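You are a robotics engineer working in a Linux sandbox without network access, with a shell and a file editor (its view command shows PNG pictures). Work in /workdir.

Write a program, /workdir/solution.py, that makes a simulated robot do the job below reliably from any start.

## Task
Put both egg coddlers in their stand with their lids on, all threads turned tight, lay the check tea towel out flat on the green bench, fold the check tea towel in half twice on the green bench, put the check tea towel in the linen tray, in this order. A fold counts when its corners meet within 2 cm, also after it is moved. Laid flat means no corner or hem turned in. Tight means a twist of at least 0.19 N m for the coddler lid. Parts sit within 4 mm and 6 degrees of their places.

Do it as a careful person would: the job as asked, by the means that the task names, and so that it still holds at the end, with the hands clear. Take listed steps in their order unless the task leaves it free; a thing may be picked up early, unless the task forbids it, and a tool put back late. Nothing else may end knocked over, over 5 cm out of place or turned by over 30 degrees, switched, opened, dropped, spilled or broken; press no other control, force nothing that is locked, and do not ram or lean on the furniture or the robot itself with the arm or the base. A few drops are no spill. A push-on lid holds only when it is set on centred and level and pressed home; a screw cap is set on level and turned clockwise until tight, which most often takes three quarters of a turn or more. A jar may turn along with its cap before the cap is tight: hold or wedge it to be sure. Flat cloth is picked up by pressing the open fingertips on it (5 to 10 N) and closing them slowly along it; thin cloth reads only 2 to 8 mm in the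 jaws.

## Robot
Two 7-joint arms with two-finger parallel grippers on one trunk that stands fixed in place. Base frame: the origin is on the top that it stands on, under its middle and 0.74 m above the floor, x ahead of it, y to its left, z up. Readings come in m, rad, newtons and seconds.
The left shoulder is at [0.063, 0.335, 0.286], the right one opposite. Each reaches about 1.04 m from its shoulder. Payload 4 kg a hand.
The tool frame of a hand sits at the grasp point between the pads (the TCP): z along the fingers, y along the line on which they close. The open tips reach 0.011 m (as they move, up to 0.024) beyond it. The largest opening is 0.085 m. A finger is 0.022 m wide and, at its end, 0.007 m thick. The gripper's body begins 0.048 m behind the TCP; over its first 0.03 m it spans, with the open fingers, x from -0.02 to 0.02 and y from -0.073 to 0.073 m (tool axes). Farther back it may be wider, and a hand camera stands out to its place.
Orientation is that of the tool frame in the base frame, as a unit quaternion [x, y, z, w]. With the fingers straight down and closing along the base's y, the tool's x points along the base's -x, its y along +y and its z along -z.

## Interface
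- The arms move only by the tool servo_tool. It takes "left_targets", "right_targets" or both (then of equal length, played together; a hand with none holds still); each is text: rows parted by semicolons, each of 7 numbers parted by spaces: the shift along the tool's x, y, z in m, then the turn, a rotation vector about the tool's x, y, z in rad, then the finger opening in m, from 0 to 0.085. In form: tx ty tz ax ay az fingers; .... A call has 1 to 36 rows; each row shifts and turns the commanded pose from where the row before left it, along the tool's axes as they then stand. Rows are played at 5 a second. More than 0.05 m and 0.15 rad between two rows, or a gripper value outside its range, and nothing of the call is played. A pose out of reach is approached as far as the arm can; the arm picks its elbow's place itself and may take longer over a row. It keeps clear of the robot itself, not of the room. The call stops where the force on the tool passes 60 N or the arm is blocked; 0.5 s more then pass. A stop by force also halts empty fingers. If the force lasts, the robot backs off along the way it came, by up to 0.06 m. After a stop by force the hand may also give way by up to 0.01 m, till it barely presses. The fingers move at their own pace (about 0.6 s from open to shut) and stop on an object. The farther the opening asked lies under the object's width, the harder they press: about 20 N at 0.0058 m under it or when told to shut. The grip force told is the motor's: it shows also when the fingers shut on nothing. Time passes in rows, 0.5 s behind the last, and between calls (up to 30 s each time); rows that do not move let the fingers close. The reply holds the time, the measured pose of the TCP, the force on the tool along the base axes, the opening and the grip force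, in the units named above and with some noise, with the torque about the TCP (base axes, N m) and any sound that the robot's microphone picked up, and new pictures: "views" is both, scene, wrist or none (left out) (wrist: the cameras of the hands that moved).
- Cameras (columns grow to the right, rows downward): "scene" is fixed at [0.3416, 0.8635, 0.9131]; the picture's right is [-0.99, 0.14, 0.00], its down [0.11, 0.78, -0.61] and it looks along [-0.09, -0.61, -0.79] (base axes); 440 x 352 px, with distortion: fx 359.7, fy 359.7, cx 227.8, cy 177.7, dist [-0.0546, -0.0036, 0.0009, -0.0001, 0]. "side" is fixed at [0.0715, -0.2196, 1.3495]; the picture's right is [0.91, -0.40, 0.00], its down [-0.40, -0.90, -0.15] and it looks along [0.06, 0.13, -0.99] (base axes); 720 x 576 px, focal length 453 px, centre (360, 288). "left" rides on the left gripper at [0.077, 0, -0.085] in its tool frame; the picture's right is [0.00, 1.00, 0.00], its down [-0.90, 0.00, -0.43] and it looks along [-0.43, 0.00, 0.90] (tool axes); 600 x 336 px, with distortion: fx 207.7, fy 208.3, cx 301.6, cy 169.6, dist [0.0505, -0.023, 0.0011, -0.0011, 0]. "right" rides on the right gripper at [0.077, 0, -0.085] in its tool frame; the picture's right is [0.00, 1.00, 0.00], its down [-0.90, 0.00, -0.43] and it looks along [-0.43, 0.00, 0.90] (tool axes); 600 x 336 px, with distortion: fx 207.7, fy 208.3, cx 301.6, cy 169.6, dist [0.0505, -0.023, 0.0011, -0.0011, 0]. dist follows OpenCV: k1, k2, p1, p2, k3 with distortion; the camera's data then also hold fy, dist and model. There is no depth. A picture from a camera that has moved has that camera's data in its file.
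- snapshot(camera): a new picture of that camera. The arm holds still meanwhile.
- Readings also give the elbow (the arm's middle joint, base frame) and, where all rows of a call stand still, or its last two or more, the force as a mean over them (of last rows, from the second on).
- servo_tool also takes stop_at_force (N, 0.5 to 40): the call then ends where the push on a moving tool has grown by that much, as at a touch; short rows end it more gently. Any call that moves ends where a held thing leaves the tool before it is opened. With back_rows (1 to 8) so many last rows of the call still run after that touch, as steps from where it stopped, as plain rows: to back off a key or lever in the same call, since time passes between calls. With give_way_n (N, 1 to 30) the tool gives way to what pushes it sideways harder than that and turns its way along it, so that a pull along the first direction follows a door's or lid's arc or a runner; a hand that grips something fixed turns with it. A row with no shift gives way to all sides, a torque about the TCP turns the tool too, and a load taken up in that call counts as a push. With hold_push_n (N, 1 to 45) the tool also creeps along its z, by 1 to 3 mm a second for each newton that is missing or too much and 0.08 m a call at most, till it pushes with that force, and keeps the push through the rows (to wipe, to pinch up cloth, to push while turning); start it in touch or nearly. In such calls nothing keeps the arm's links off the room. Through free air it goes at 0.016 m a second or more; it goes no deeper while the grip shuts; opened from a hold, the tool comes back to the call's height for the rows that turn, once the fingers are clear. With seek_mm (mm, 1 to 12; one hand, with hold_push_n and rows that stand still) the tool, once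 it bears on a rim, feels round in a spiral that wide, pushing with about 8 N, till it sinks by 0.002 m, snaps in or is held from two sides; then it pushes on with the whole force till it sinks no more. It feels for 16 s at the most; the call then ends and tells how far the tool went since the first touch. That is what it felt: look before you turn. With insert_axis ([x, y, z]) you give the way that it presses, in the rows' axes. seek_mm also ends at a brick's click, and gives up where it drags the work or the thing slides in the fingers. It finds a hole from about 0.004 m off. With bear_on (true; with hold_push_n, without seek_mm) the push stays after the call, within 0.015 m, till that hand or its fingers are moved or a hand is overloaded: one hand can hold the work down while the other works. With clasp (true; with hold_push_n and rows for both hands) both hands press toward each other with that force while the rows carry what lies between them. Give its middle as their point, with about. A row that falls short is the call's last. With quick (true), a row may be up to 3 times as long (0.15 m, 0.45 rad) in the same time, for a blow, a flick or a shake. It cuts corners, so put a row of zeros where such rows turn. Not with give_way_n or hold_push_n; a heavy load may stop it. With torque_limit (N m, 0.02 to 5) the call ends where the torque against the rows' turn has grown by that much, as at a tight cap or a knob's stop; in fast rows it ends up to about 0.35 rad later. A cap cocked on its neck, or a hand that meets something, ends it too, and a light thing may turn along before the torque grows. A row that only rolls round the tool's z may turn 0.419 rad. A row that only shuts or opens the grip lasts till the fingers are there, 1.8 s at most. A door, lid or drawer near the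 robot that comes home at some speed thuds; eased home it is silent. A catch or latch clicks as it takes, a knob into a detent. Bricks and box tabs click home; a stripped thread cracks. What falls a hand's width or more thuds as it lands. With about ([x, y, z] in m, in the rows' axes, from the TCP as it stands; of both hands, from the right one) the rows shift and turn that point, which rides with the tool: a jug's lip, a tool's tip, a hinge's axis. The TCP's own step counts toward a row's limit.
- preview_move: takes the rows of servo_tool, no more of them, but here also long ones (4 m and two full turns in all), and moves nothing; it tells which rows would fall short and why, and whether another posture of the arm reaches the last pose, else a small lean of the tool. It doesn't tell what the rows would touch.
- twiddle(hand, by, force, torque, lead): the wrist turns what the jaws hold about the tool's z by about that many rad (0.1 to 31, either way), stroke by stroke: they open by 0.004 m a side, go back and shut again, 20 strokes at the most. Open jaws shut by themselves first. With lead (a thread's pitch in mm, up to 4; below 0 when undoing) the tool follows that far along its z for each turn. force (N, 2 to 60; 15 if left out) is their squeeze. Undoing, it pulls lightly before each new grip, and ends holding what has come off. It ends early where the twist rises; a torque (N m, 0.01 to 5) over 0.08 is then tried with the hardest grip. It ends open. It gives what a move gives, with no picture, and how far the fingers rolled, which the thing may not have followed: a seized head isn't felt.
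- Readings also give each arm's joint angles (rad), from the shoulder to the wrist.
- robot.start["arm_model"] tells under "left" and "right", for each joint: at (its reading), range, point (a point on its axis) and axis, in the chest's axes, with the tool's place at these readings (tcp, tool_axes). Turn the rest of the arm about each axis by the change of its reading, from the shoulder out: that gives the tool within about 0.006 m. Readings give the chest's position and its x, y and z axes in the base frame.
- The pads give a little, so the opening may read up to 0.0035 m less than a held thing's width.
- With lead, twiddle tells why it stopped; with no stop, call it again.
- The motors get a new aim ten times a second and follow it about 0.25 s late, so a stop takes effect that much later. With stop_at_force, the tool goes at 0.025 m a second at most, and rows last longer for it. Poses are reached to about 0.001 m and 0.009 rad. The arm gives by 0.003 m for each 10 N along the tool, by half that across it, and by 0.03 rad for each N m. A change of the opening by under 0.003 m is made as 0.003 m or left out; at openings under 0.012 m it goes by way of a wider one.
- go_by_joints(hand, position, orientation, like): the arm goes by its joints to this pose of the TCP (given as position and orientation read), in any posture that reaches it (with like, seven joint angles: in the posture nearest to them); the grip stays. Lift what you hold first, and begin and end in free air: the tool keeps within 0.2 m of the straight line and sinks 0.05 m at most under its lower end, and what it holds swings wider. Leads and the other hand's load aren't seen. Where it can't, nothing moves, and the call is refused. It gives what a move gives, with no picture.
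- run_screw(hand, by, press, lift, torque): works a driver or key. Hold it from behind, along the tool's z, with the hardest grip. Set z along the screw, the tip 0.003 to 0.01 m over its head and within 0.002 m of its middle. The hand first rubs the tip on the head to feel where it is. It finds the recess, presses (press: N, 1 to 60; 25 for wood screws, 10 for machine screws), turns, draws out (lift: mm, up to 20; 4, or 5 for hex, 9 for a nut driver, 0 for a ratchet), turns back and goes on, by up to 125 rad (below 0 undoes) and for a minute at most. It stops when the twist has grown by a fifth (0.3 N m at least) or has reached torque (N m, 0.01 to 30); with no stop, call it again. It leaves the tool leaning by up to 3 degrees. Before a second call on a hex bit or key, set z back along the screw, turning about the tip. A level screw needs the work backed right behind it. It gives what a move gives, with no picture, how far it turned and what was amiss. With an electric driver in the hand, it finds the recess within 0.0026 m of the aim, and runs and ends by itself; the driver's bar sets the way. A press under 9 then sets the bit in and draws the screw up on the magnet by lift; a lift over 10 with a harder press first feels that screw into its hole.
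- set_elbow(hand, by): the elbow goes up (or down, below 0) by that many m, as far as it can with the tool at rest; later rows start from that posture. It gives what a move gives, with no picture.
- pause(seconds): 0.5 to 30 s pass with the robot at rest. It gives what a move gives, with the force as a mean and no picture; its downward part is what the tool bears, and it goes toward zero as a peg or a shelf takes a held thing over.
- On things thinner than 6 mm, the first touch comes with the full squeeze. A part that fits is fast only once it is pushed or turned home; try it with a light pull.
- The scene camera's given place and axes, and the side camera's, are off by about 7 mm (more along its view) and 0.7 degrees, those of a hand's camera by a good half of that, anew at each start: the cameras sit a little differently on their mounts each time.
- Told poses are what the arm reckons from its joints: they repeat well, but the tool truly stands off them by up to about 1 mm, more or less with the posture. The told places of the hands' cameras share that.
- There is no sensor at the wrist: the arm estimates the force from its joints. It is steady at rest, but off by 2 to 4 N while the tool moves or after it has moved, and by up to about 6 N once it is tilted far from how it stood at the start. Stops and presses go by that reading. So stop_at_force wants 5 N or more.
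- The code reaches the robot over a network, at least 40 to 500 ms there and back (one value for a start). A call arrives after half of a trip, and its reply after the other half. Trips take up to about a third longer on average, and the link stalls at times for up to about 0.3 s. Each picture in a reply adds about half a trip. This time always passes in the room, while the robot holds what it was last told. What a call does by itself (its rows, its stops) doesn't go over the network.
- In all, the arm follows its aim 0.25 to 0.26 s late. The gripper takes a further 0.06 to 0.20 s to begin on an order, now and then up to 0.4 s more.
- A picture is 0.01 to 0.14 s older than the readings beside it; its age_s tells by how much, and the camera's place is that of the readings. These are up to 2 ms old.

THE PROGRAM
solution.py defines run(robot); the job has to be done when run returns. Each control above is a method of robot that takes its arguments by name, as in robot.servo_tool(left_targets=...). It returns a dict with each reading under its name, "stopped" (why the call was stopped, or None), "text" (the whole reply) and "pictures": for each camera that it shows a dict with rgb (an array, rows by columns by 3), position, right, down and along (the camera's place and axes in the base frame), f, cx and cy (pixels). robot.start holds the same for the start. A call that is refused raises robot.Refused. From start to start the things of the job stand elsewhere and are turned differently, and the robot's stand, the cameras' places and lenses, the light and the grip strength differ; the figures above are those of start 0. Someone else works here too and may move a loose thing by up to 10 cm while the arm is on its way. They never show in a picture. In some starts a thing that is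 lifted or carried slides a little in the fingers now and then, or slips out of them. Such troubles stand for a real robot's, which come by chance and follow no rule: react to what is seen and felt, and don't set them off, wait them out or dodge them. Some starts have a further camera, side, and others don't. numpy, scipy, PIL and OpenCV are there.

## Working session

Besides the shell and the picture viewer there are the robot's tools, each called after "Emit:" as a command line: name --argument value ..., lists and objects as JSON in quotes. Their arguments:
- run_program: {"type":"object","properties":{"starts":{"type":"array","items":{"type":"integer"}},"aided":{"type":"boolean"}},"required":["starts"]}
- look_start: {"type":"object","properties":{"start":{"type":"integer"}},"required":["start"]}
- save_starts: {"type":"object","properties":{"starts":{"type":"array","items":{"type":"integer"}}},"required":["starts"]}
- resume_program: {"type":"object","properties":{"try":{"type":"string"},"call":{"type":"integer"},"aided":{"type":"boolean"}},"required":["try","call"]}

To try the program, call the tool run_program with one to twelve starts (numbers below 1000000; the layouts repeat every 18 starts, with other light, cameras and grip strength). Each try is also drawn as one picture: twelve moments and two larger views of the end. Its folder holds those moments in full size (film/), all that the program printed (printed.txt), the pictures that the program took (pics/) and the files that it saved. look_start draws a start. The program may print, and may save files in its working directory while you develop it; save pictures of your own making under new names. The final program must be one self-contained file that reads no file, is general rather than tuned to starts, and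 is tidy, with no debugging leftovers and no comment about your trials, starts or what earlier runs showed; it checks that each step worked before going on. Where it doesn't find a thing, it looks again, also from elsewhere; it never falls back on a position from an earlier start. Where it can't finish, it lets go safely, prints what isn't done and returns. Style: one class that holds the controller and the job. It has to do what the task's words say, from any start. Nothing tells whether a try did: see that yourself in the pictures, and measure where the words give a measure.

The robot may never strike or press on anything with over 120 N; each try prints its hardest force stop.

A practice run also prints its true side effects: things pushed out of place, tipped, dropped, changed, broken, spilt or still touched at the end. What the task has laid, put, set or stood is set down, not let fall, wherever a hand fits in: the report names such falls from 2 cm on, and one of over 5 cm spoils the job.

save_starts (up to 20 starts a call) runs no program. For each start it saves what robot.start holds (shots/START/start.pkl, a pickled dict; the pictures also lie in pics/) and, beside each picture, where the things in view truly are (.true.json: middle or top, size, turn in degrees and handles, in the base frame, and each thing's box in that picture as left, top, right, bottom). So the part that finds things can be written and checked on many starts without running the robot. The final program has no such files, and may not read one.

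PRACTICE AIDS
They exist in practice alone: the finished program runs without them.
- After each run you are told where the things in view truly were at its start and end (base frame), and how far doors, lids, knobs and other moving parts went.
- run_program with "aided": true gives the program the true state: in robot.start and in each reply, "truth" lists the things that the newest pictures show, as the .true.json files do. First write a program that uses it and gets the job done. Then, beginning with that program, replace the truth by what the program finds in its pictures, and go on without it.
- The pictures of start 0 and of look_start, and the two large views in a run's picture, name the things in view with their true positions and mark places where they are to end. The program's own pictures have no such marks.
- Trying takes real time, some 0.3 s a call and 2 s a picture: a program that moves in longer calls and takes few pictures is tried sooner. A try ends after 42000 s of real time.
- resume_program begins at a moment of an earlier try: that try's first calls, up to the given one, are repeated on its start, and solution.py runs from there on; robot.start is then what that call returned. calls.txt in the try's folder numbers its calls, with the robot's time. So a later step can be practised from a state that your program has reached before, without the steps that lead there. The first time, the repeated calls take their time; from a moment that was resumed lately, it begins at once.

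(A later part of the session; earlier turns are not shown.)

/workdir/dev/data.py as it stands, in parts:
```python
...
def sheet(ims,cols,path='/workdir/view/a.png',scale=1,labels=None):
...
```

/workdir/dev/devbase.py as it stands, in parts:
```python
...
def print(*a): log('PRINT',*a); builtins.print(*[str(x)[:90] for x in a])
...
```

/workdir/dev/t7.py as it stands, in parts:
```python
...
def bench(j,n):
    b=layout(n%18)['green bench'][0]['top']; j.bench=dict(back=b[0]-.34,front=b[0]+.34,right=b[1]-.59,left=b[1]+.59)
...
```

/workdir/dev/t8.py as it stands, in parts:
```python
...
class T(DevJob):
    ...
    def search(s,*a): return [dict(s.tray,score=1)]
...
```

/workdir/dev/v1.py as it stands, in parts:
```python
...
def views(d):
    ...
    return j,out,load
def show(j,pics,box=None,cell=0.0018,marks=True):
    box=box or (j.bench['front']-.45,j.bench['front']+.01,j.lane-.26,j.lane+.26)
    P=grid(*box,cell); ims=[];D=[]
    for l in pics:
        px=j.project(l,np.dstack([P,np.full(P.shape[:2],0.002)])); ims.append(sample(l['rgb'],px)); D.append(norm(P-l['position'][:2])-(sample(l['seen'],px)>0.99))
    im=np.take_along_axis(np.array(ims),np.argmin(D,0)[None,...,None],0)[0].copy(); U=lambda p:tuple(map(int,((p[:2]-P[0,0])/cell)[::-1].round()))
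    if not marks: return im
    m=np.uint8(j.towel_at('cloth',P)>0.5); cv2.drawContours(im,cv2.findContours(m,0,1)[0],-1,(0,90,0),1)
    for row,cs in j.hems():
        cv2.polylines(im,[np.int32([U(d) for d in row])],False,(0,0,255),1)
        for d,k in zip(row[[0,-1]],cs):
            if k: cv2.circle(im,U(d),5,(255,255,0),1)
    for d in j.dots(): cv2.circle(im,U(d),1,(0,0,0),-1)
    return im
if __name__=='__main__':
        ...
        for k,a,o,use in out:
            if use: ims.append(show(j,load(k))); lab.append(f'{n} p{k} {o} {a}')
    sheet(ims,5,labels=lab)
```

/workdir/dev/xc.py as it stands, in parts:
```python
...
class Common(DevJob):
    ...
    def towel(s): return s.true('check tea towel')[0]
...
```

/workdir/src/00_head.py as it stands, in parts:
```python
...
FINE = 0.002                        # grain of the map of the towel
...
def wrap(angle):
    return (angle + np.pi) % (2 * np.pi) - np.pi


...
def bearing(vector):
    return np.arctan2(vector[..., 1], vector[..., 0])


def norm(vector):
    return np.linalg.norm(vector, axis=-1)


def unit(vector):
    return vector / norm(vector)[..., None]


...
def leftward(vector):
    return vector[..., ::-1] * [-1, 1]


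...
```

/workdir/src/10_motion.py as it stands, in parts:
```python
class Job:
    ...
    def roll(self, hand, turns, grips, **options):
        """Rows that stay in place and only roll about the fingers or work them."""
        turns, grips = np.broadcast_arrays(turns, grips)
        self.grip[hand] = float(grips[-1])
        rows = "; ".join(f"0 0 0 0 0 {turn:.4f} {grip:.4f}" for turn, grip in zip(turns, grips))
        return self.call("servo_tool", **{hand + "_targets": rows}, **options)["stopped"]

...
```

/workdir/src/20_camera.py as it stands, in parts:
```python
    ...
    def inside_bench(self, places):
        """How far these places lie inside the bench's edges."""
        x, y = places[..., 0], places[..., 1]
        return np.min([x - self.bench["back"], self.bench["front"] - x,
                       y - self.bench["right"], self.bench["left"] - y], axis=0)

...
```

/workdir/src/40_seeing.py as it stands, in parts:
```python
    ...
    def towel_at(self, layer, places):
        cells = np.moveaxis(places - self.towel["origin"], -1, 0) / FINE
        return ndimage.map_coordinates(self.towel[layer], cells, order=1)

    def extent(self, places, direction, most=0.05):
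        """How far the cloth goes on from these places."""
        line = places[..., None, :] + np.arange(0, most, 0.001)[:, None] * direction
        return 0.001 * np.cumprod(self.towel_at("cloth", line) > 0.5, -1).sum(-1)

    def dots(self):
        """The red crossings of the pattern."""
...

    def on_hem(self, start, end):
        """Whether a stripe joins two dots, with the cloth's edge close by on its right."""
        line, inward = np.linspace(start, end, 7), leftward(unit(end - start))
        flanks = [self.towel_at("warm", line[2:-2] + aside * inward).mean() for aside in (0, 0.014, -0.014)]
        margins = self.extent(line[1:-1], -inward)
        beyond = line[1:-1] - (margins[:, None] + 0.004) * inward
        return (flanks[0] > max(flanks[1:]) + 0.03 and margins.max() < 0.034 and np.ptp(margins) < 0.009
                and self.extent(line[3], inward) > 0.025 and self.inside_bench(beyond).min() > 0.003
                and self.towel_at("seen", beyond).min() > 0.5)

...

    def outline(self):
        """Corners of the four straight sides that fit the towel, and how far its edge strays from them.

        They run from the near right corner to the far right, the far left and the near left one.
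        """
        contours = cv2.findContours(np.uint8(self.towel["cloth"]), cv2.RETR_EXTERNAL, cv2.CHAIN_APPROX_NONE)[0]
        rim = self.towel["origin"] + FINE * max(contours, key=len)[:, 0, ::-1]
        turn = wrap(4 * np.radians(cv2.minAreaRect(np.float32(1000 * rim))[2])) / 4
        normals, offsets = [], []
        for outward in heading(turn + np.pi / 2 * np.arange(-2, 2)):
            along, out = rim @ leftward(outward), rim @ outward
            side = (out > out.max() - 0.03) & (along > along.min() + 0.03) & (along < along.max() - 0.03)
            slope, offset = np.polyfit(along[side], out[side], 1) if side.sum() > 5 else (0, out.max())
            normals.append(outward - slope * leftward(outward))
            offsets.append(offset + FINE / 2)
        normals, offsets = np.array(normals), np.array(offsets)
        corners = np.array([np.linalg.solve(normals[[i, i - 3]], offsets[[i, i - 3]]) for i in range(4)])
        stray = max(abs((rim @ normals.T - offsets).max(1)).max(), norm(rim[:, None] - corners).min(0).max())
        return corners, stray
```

View /workdir/view/a.png

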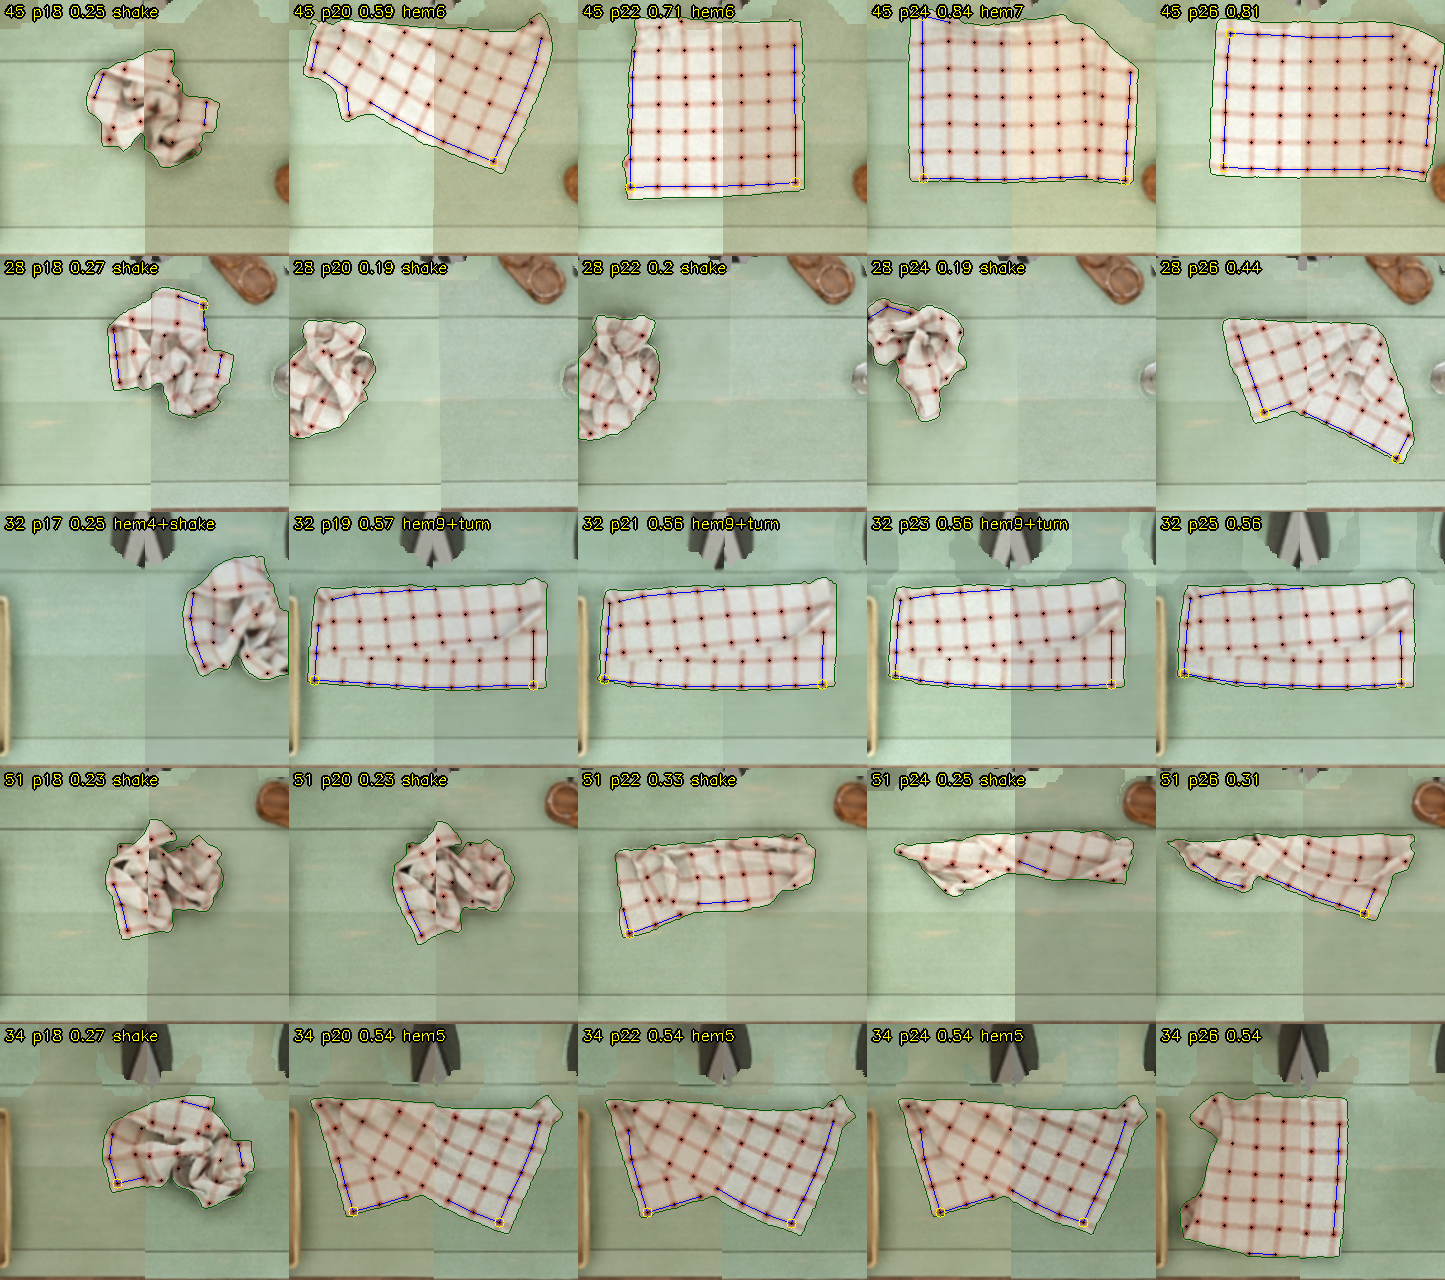

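```bash
cd /workdir
python3 - <<'E'
p='/workdir/src/40_seeing.py'; s=open(p).read()
a=s.index("    def on_hem"); b=s.index("    def outline")
s=s[:a]+'''    def rim(self):
        """Points 4 mm apart round the towel, with the cloth on their left."""
        contours = cv2.findContours(np.uint8(self.towel["cloth"]), cv2.RETR_EXTERNAL, cv2.CHAIN_APPROX_NONE)[0]
        rim = self.towel["origin"] + FINE * max(contours, key=cv2.contourArea)[:, 0, ::-1]
        rim = ndimage.gaussian_filter1d(rim, 1, axis=0, mode="wrap")
        along = np.cumsum(norm(rim - np.roll(rim, 1, 0)))
        return np.stack([np.interp(np.arange(0, along[-1], 0.004), along, line, period=along[-1]) for line in rim.T], -1)

    def hems(self):
        """Nearly straight pieces of the rim that run along the pattern: their points, and which ends are corners."""
        slope = ndimage.gaussian_filter(self.towel["warm"], 1.2, (1, 0)) + 1j * ndimage.gaussian_filter(
            self.towel["warm"], 1.2, (0, 1))
        inner = ndimage.binary_erosion(self.towel["cloth"], iterations=4)
        self.towel["weave"] = ndimage.gaussian_filter(inner * slope ** 4 / (abs(slope) ** 2 + 1e-12), 7)
        rim = self.rim()
        count, onward = len(rim), unit(np.roll(rim, -3, 0) - np.roll(rim, 3, 0))
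        weave = np.angle(self.towel_at("weave", rim + 0.012 * leftward(onward)))
        beyond = rim - 0.005 * leftward(onward)
        good = ((abs(wrap(4 * bearing(onward) - weave)) < 0.75) & (self.inside_bench(beyond) > 0.002)
                & (self.towel_at("seen", beyond) > 0.5) & (self.extent(rim + 0.004 * leftward(onward), leftward(onward)) > 0.03))
        steps = np.arange(1, min(count // 2, 125))
        ends = (np.arange(count)[:, None] + steps) % count
        chords = rim[ends] - rim[:, None]
        firm = ndimage.binary_opening(np.tile(good, 3), np.ones(6))[count:-count]
        poor = 0.004 * np.cumsum(~firm[ends], 1)
        fits = (firm[:, None] & firm[ends] & (0.004 * steps < 1.03 * norm(chords) + 0.012) & (poor < 0.3 * norm(chords))
                & ((unit(chords) * onward[:, None]).sum(-1) > 0.92) & ((unit(chords) * onward[ends]).sum(-1) > 0.92))
        scores, hems = np.where(fits, norm(chords) - 0.5 * poor, 0), []
        while scores.max() > 0.1:
            first, step = np.unravel_index(np.argmax(scores), scores.shape)
            piece = (first + np.arange(step + 2)) % count
            corners = []
            for end, sense in ((piece[0], -1), (piece[-1], 1)):
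                side = (end + sense * np.arange(7, 13)) % count
                corners.append(good[side].mean() > 0.6 and sense * (onward[side] @ leftward(onward[end])).mean() > 0.9)
            hems.append((rim[piece], corners))
            scores[np.isin(np.arange(count), piece)] = 0
            scores[np.cumsum(np.isin(ends, piece), 1) > 0] = 0
        return hems

'''+s[b:]
s=s.replace('''        contours = cv2.findContours(np.uint8(self.towel["cloth"]), cv2.RETR_EXTERNAL, cv2.CHAIN_APPROX_NONE)[0]
        rim = self.towel["origin"] + FINE * max(contours, key=len)[:, 0, ::-1]
        turn =''','''        rim = self.rim()
        turn =''')
s=s.replace("[:, None] * direction","[:, None] * direction[..., None, :]")
open(p,'w').write(s)
p='/workdir/dev/v1.py'; s=open(p).read()
s=s.replace("False,(0,0,255),1)","False,(0,0,255),2); cv2.putText(im,'%d'%(100*norm(row[0]-row[-1])+2),U(row[len(row)//2]),0,0.45,(0,0,0),1)").replace("    for d in j.dots(): cv2.circle(im,U(d),1,(0,0,0),-1)\n","")
s=s.replace("cell=0.0018","cell=0.0027").replace("sheet(ims,5,","sheet(ims,8,").replace("j.bench['front']-.45,j.bench['front']+.01,j.lane-.26,j.lane+.26","j.bench['front']-.47,j.bench['front']+.01,j.lane-.27,j.lane+.27").replace("f'{n} p{k} {o} {a}'","f'{n} p{k} {o} {a}'[:24]")
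open(p,'w').write(s)
E
time python3 dev/v1.py 021 18 20 22 24 26 45 28 32 51 34
```

```text
real	0m6.713s
user	0m6.664s
sys	0m0.397s
```

View /workdir/view/a.png

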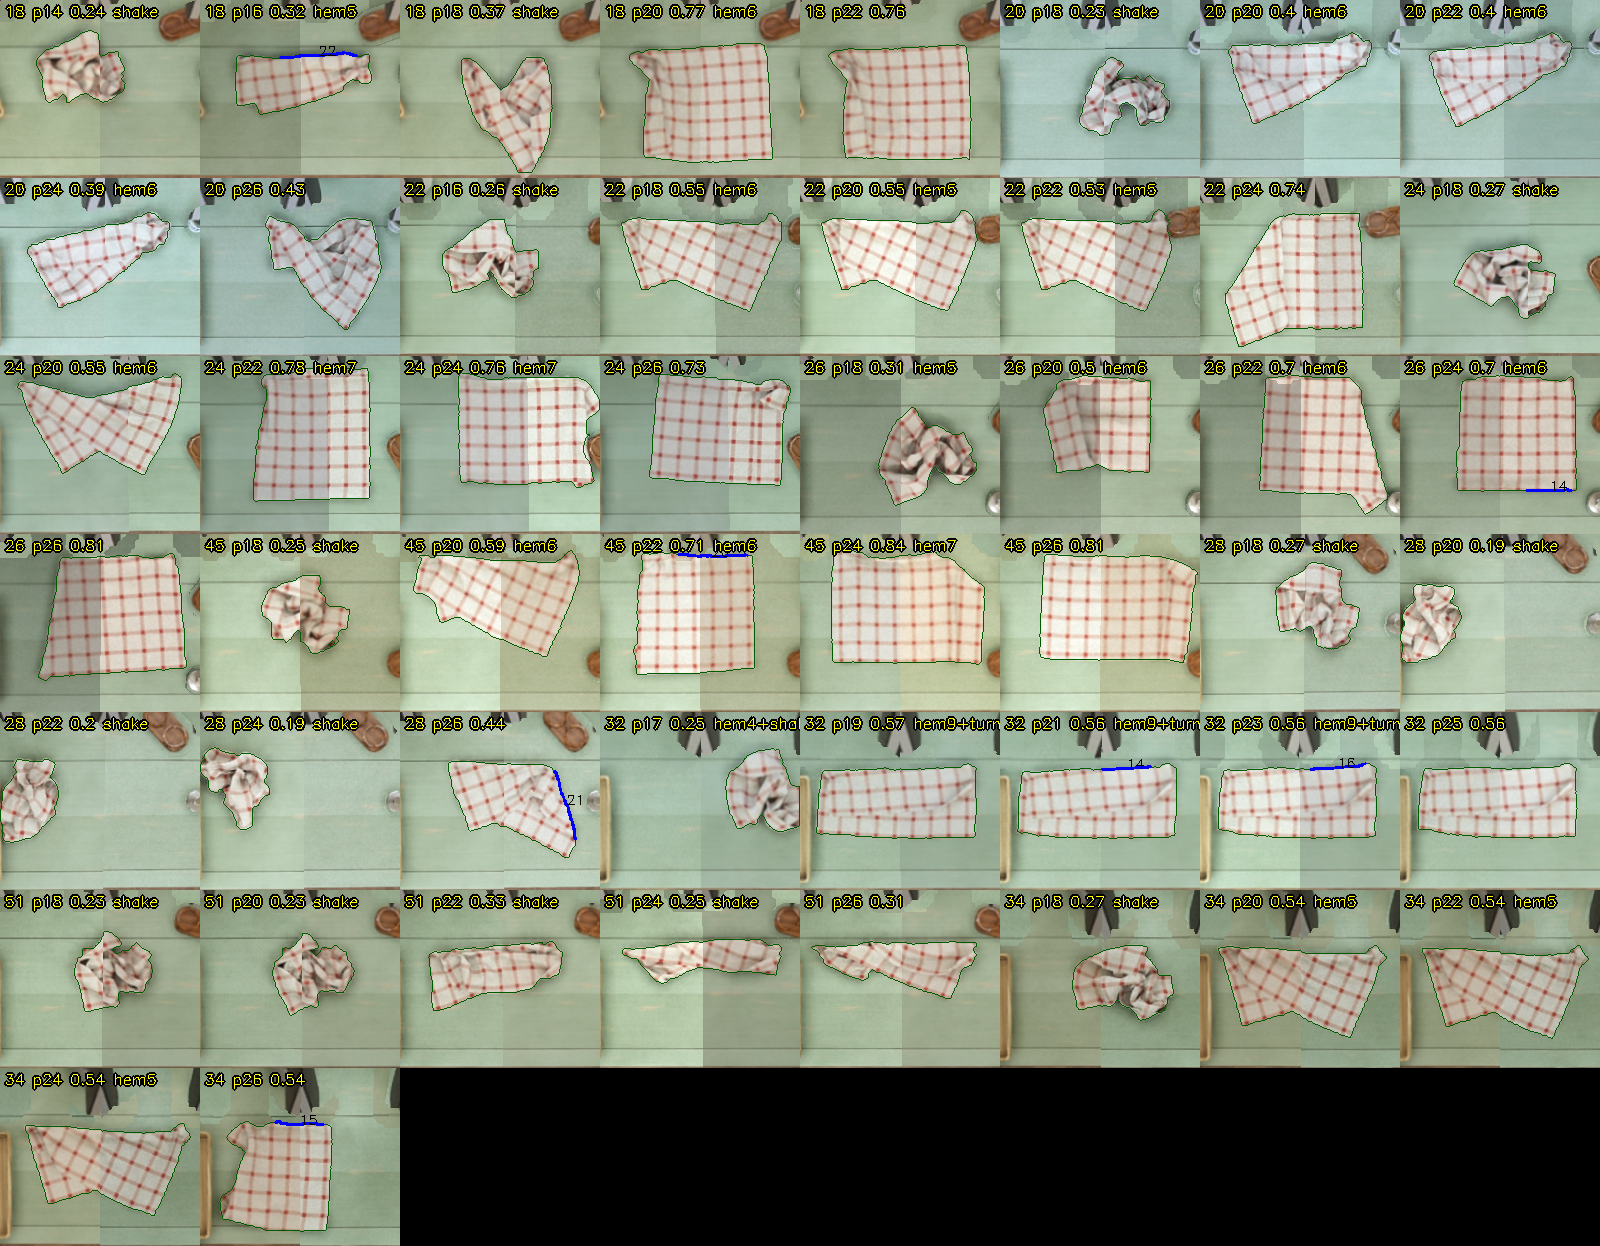

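```bash
cd /workdir && python3 - <<'E'
p='/workdir/src/40_seeing.py'; s=open(p).read()
a=s.index("        slope = ndimage.gaussian_filter"); b=s.index("        rim = self.rim()\n        count")
s=s[:a]+'''        xx, xy, yy = (ndimage.gaussian_filter(self.towel["warm"], 1.5, order) for order in ((2, 0), (1, 1), (0, 2)))
        inner = ndimage.binary_erosion(self.towel["cloth"], iterations=4)
        self.towel["weave"] = ndimage.gaussian_filter(inner * (xx - yy + 2j * xy) ** 2, 7)
'''+s[b:]
open(p,'w').write(s)
E
time python3 dev/v1.py 021 18 20 22 24 26 45 28 32 51 34
```

```text
real	0m6.640s
user	0m6.563s
sys	0m0.438s
```

View /workdir/view/a.png

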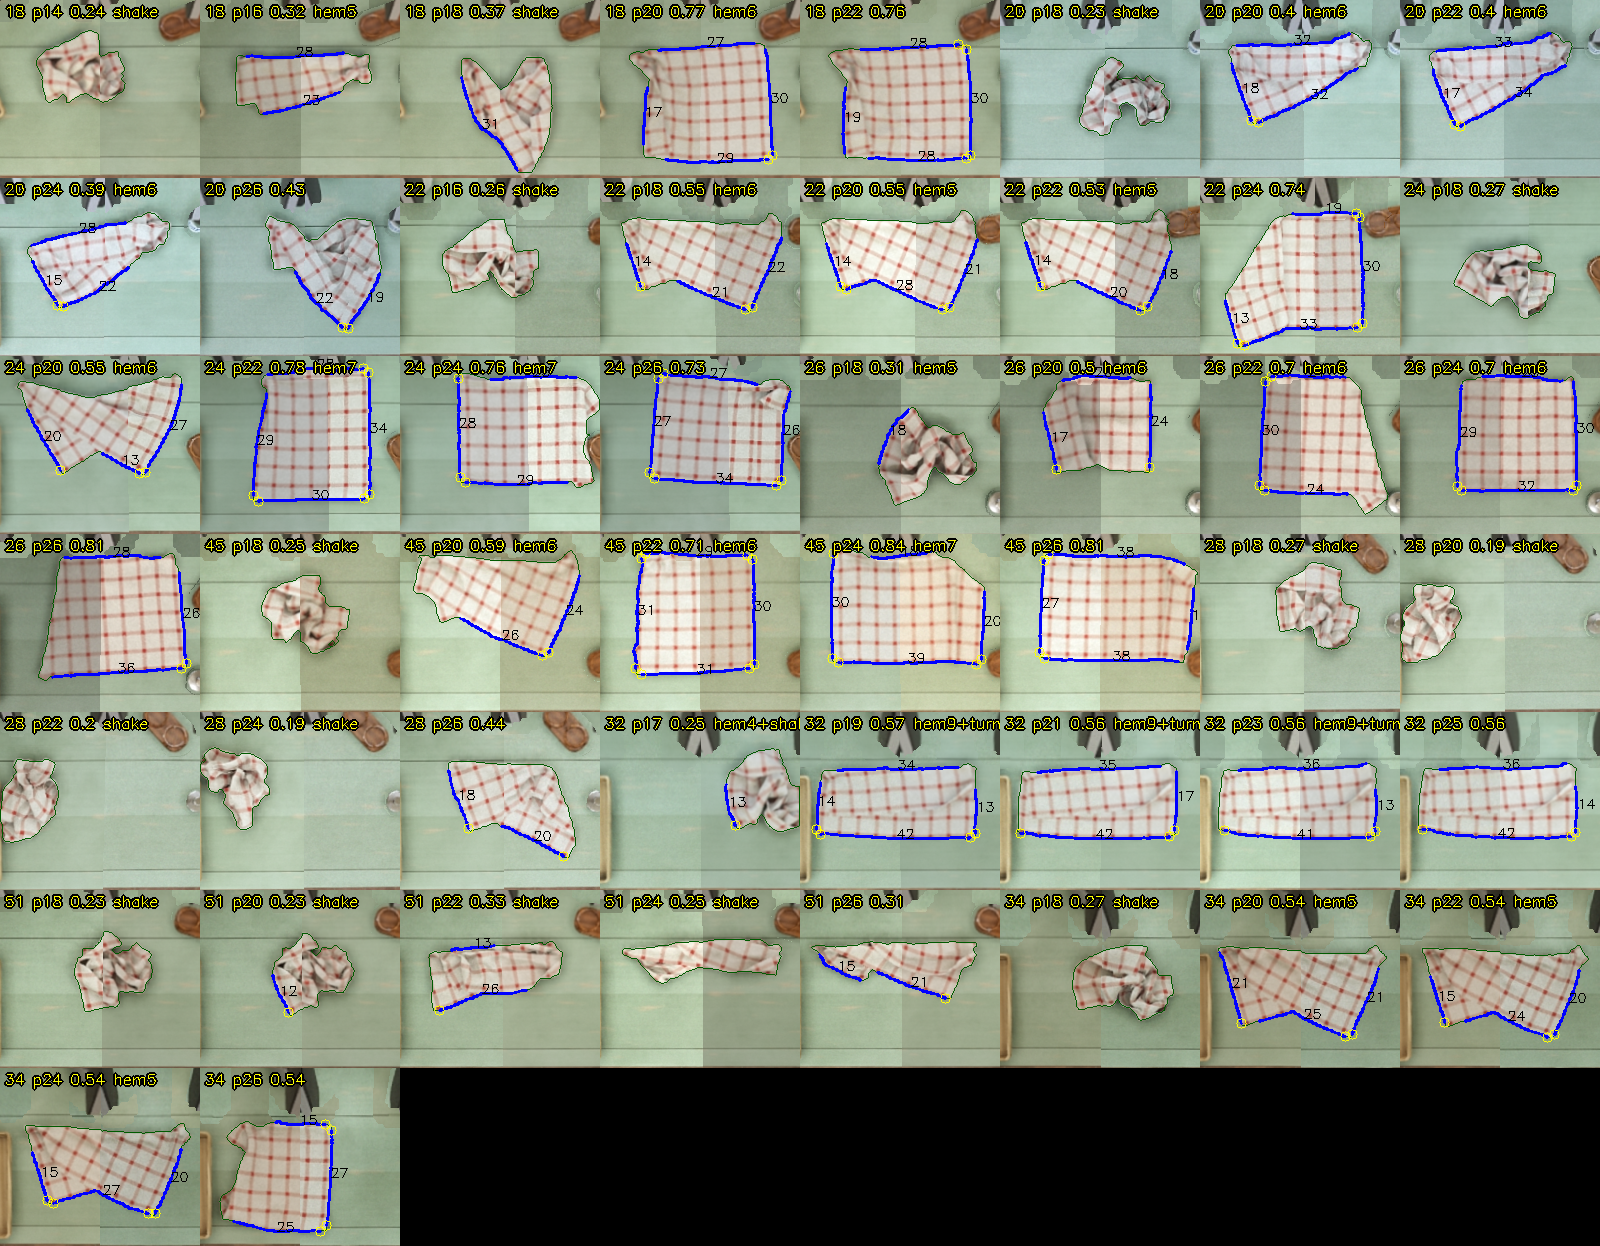

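```bash
cd /workdir && cat > /tmp/z.py <<'E'
exec(open('/workdir/dev/v1.py').read().split("if __name__=='__main__':\n    ims=[];lab=[]\n    for n in")[0])
ims=[];lab=[]
for n,k in ((45,24),(45,26),(24,26),(26,26),(22,24),(26,24)):
    j,out,load=views(f'021_start{n}'); pics=load(k); ims.append(show(j,pics,(0.13,0.33,j.lane-.25,j.lane+.25),0.001,False)); lab.append(f'{n} {k}')
for n in (23,31):
    j,out,load=views(f'021_start{n}'); pics=load(out[-2][0]); ims.append(cv2.resize(pics[1]['rgb'],(500,280))[:200]); lab.append(str(n))
    print(j.bench,[(t['at'],t['yaw'],t['score']) for t in j.search('tray',pics,2)])
sheet(ims,3,labels=lab)
E
python3 /tmp/z.py; grep "ACT\|laid" runs/021_start45/log.txt | cut -c1-150 | tail -4;  grep "ACT\|laid" runs/021_start24/log.txt | cut -c1-150| tail -2; grep -c unwind runs/021*/log.txt | tr '\n' ' ' | sed 's/runs.021_start//g; s/.log.txt//g'
```

```text
{'back': np.float64(-0.10299999999999976), 'front': np.float64(0.5770000000000003), 'right': np.float64(-0.5879999999999999), 'left': np.float64(0.5840000000000012)} [(array([ 0.4251, -0.469 ]), np.float64(-0.001877659278451774), np.float64(0.11492488182233905)), (array([ 0.4248, -0.519 ]), np.float64(3.129155998650945), np.float64(0.5415237951609824))]
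{'back': np.float64(-0.10699999999999976), 'front': np.float64(0.5730000000000003), 'right': np.float64(-0.5839999999999999), 'left': np.float64(0.5960000000000012)} [(array([ 0.4223, -0.4737]), np.float64(-0.009045586915176531), np.float64(0.13660636166039491)), (array([ 0.4218, -0.491 ]), np.float64(-0.01757097500564296), np.float64(0.2433633907801575))]
  ACT hem 6 (True, False) [0.4553 0.1213] [0.2073 0.118 ]
[79] 207s laid [0.18  0.115 0.031 1.576 0.045 0.006] 0.0020 F[-0.  0. -0.] [ 0.181 -0.116  0.03   1.568 -0.049 -0.001] 0.0020 F[1. 0. 1.]
  ACT hem 7 (True, False) [ 0.4468 -0.1694] [0.4443 0.1233]
[93] 249s laid [0.181 0.144 0.031 1.565 0.144 0.   ] 0.0020 F[ 2.  2. -2.] [ 0.181 -0.142  0.032  1.571 -0.143  0.001] 0.0027 F[0. 1. 2.]
  ACT hem 7 (True, False) [ 0.4446 -0.2205] [0.4443 0.0666]
[89] 235s laid [ 0.18   0.059  0.032 -1.574 -0.001  0.004] 0.0033 F[ 2. -0.  6.] [ 0.184 -0.227  0.034  1.572 -0.252  0.205] 0.0029 F[ 1. -0.  0.]
18:5 20:3 22:6 23:3 24:2 26:4 28:7 31:2 32:3 34:5 45:5 51:2 
```

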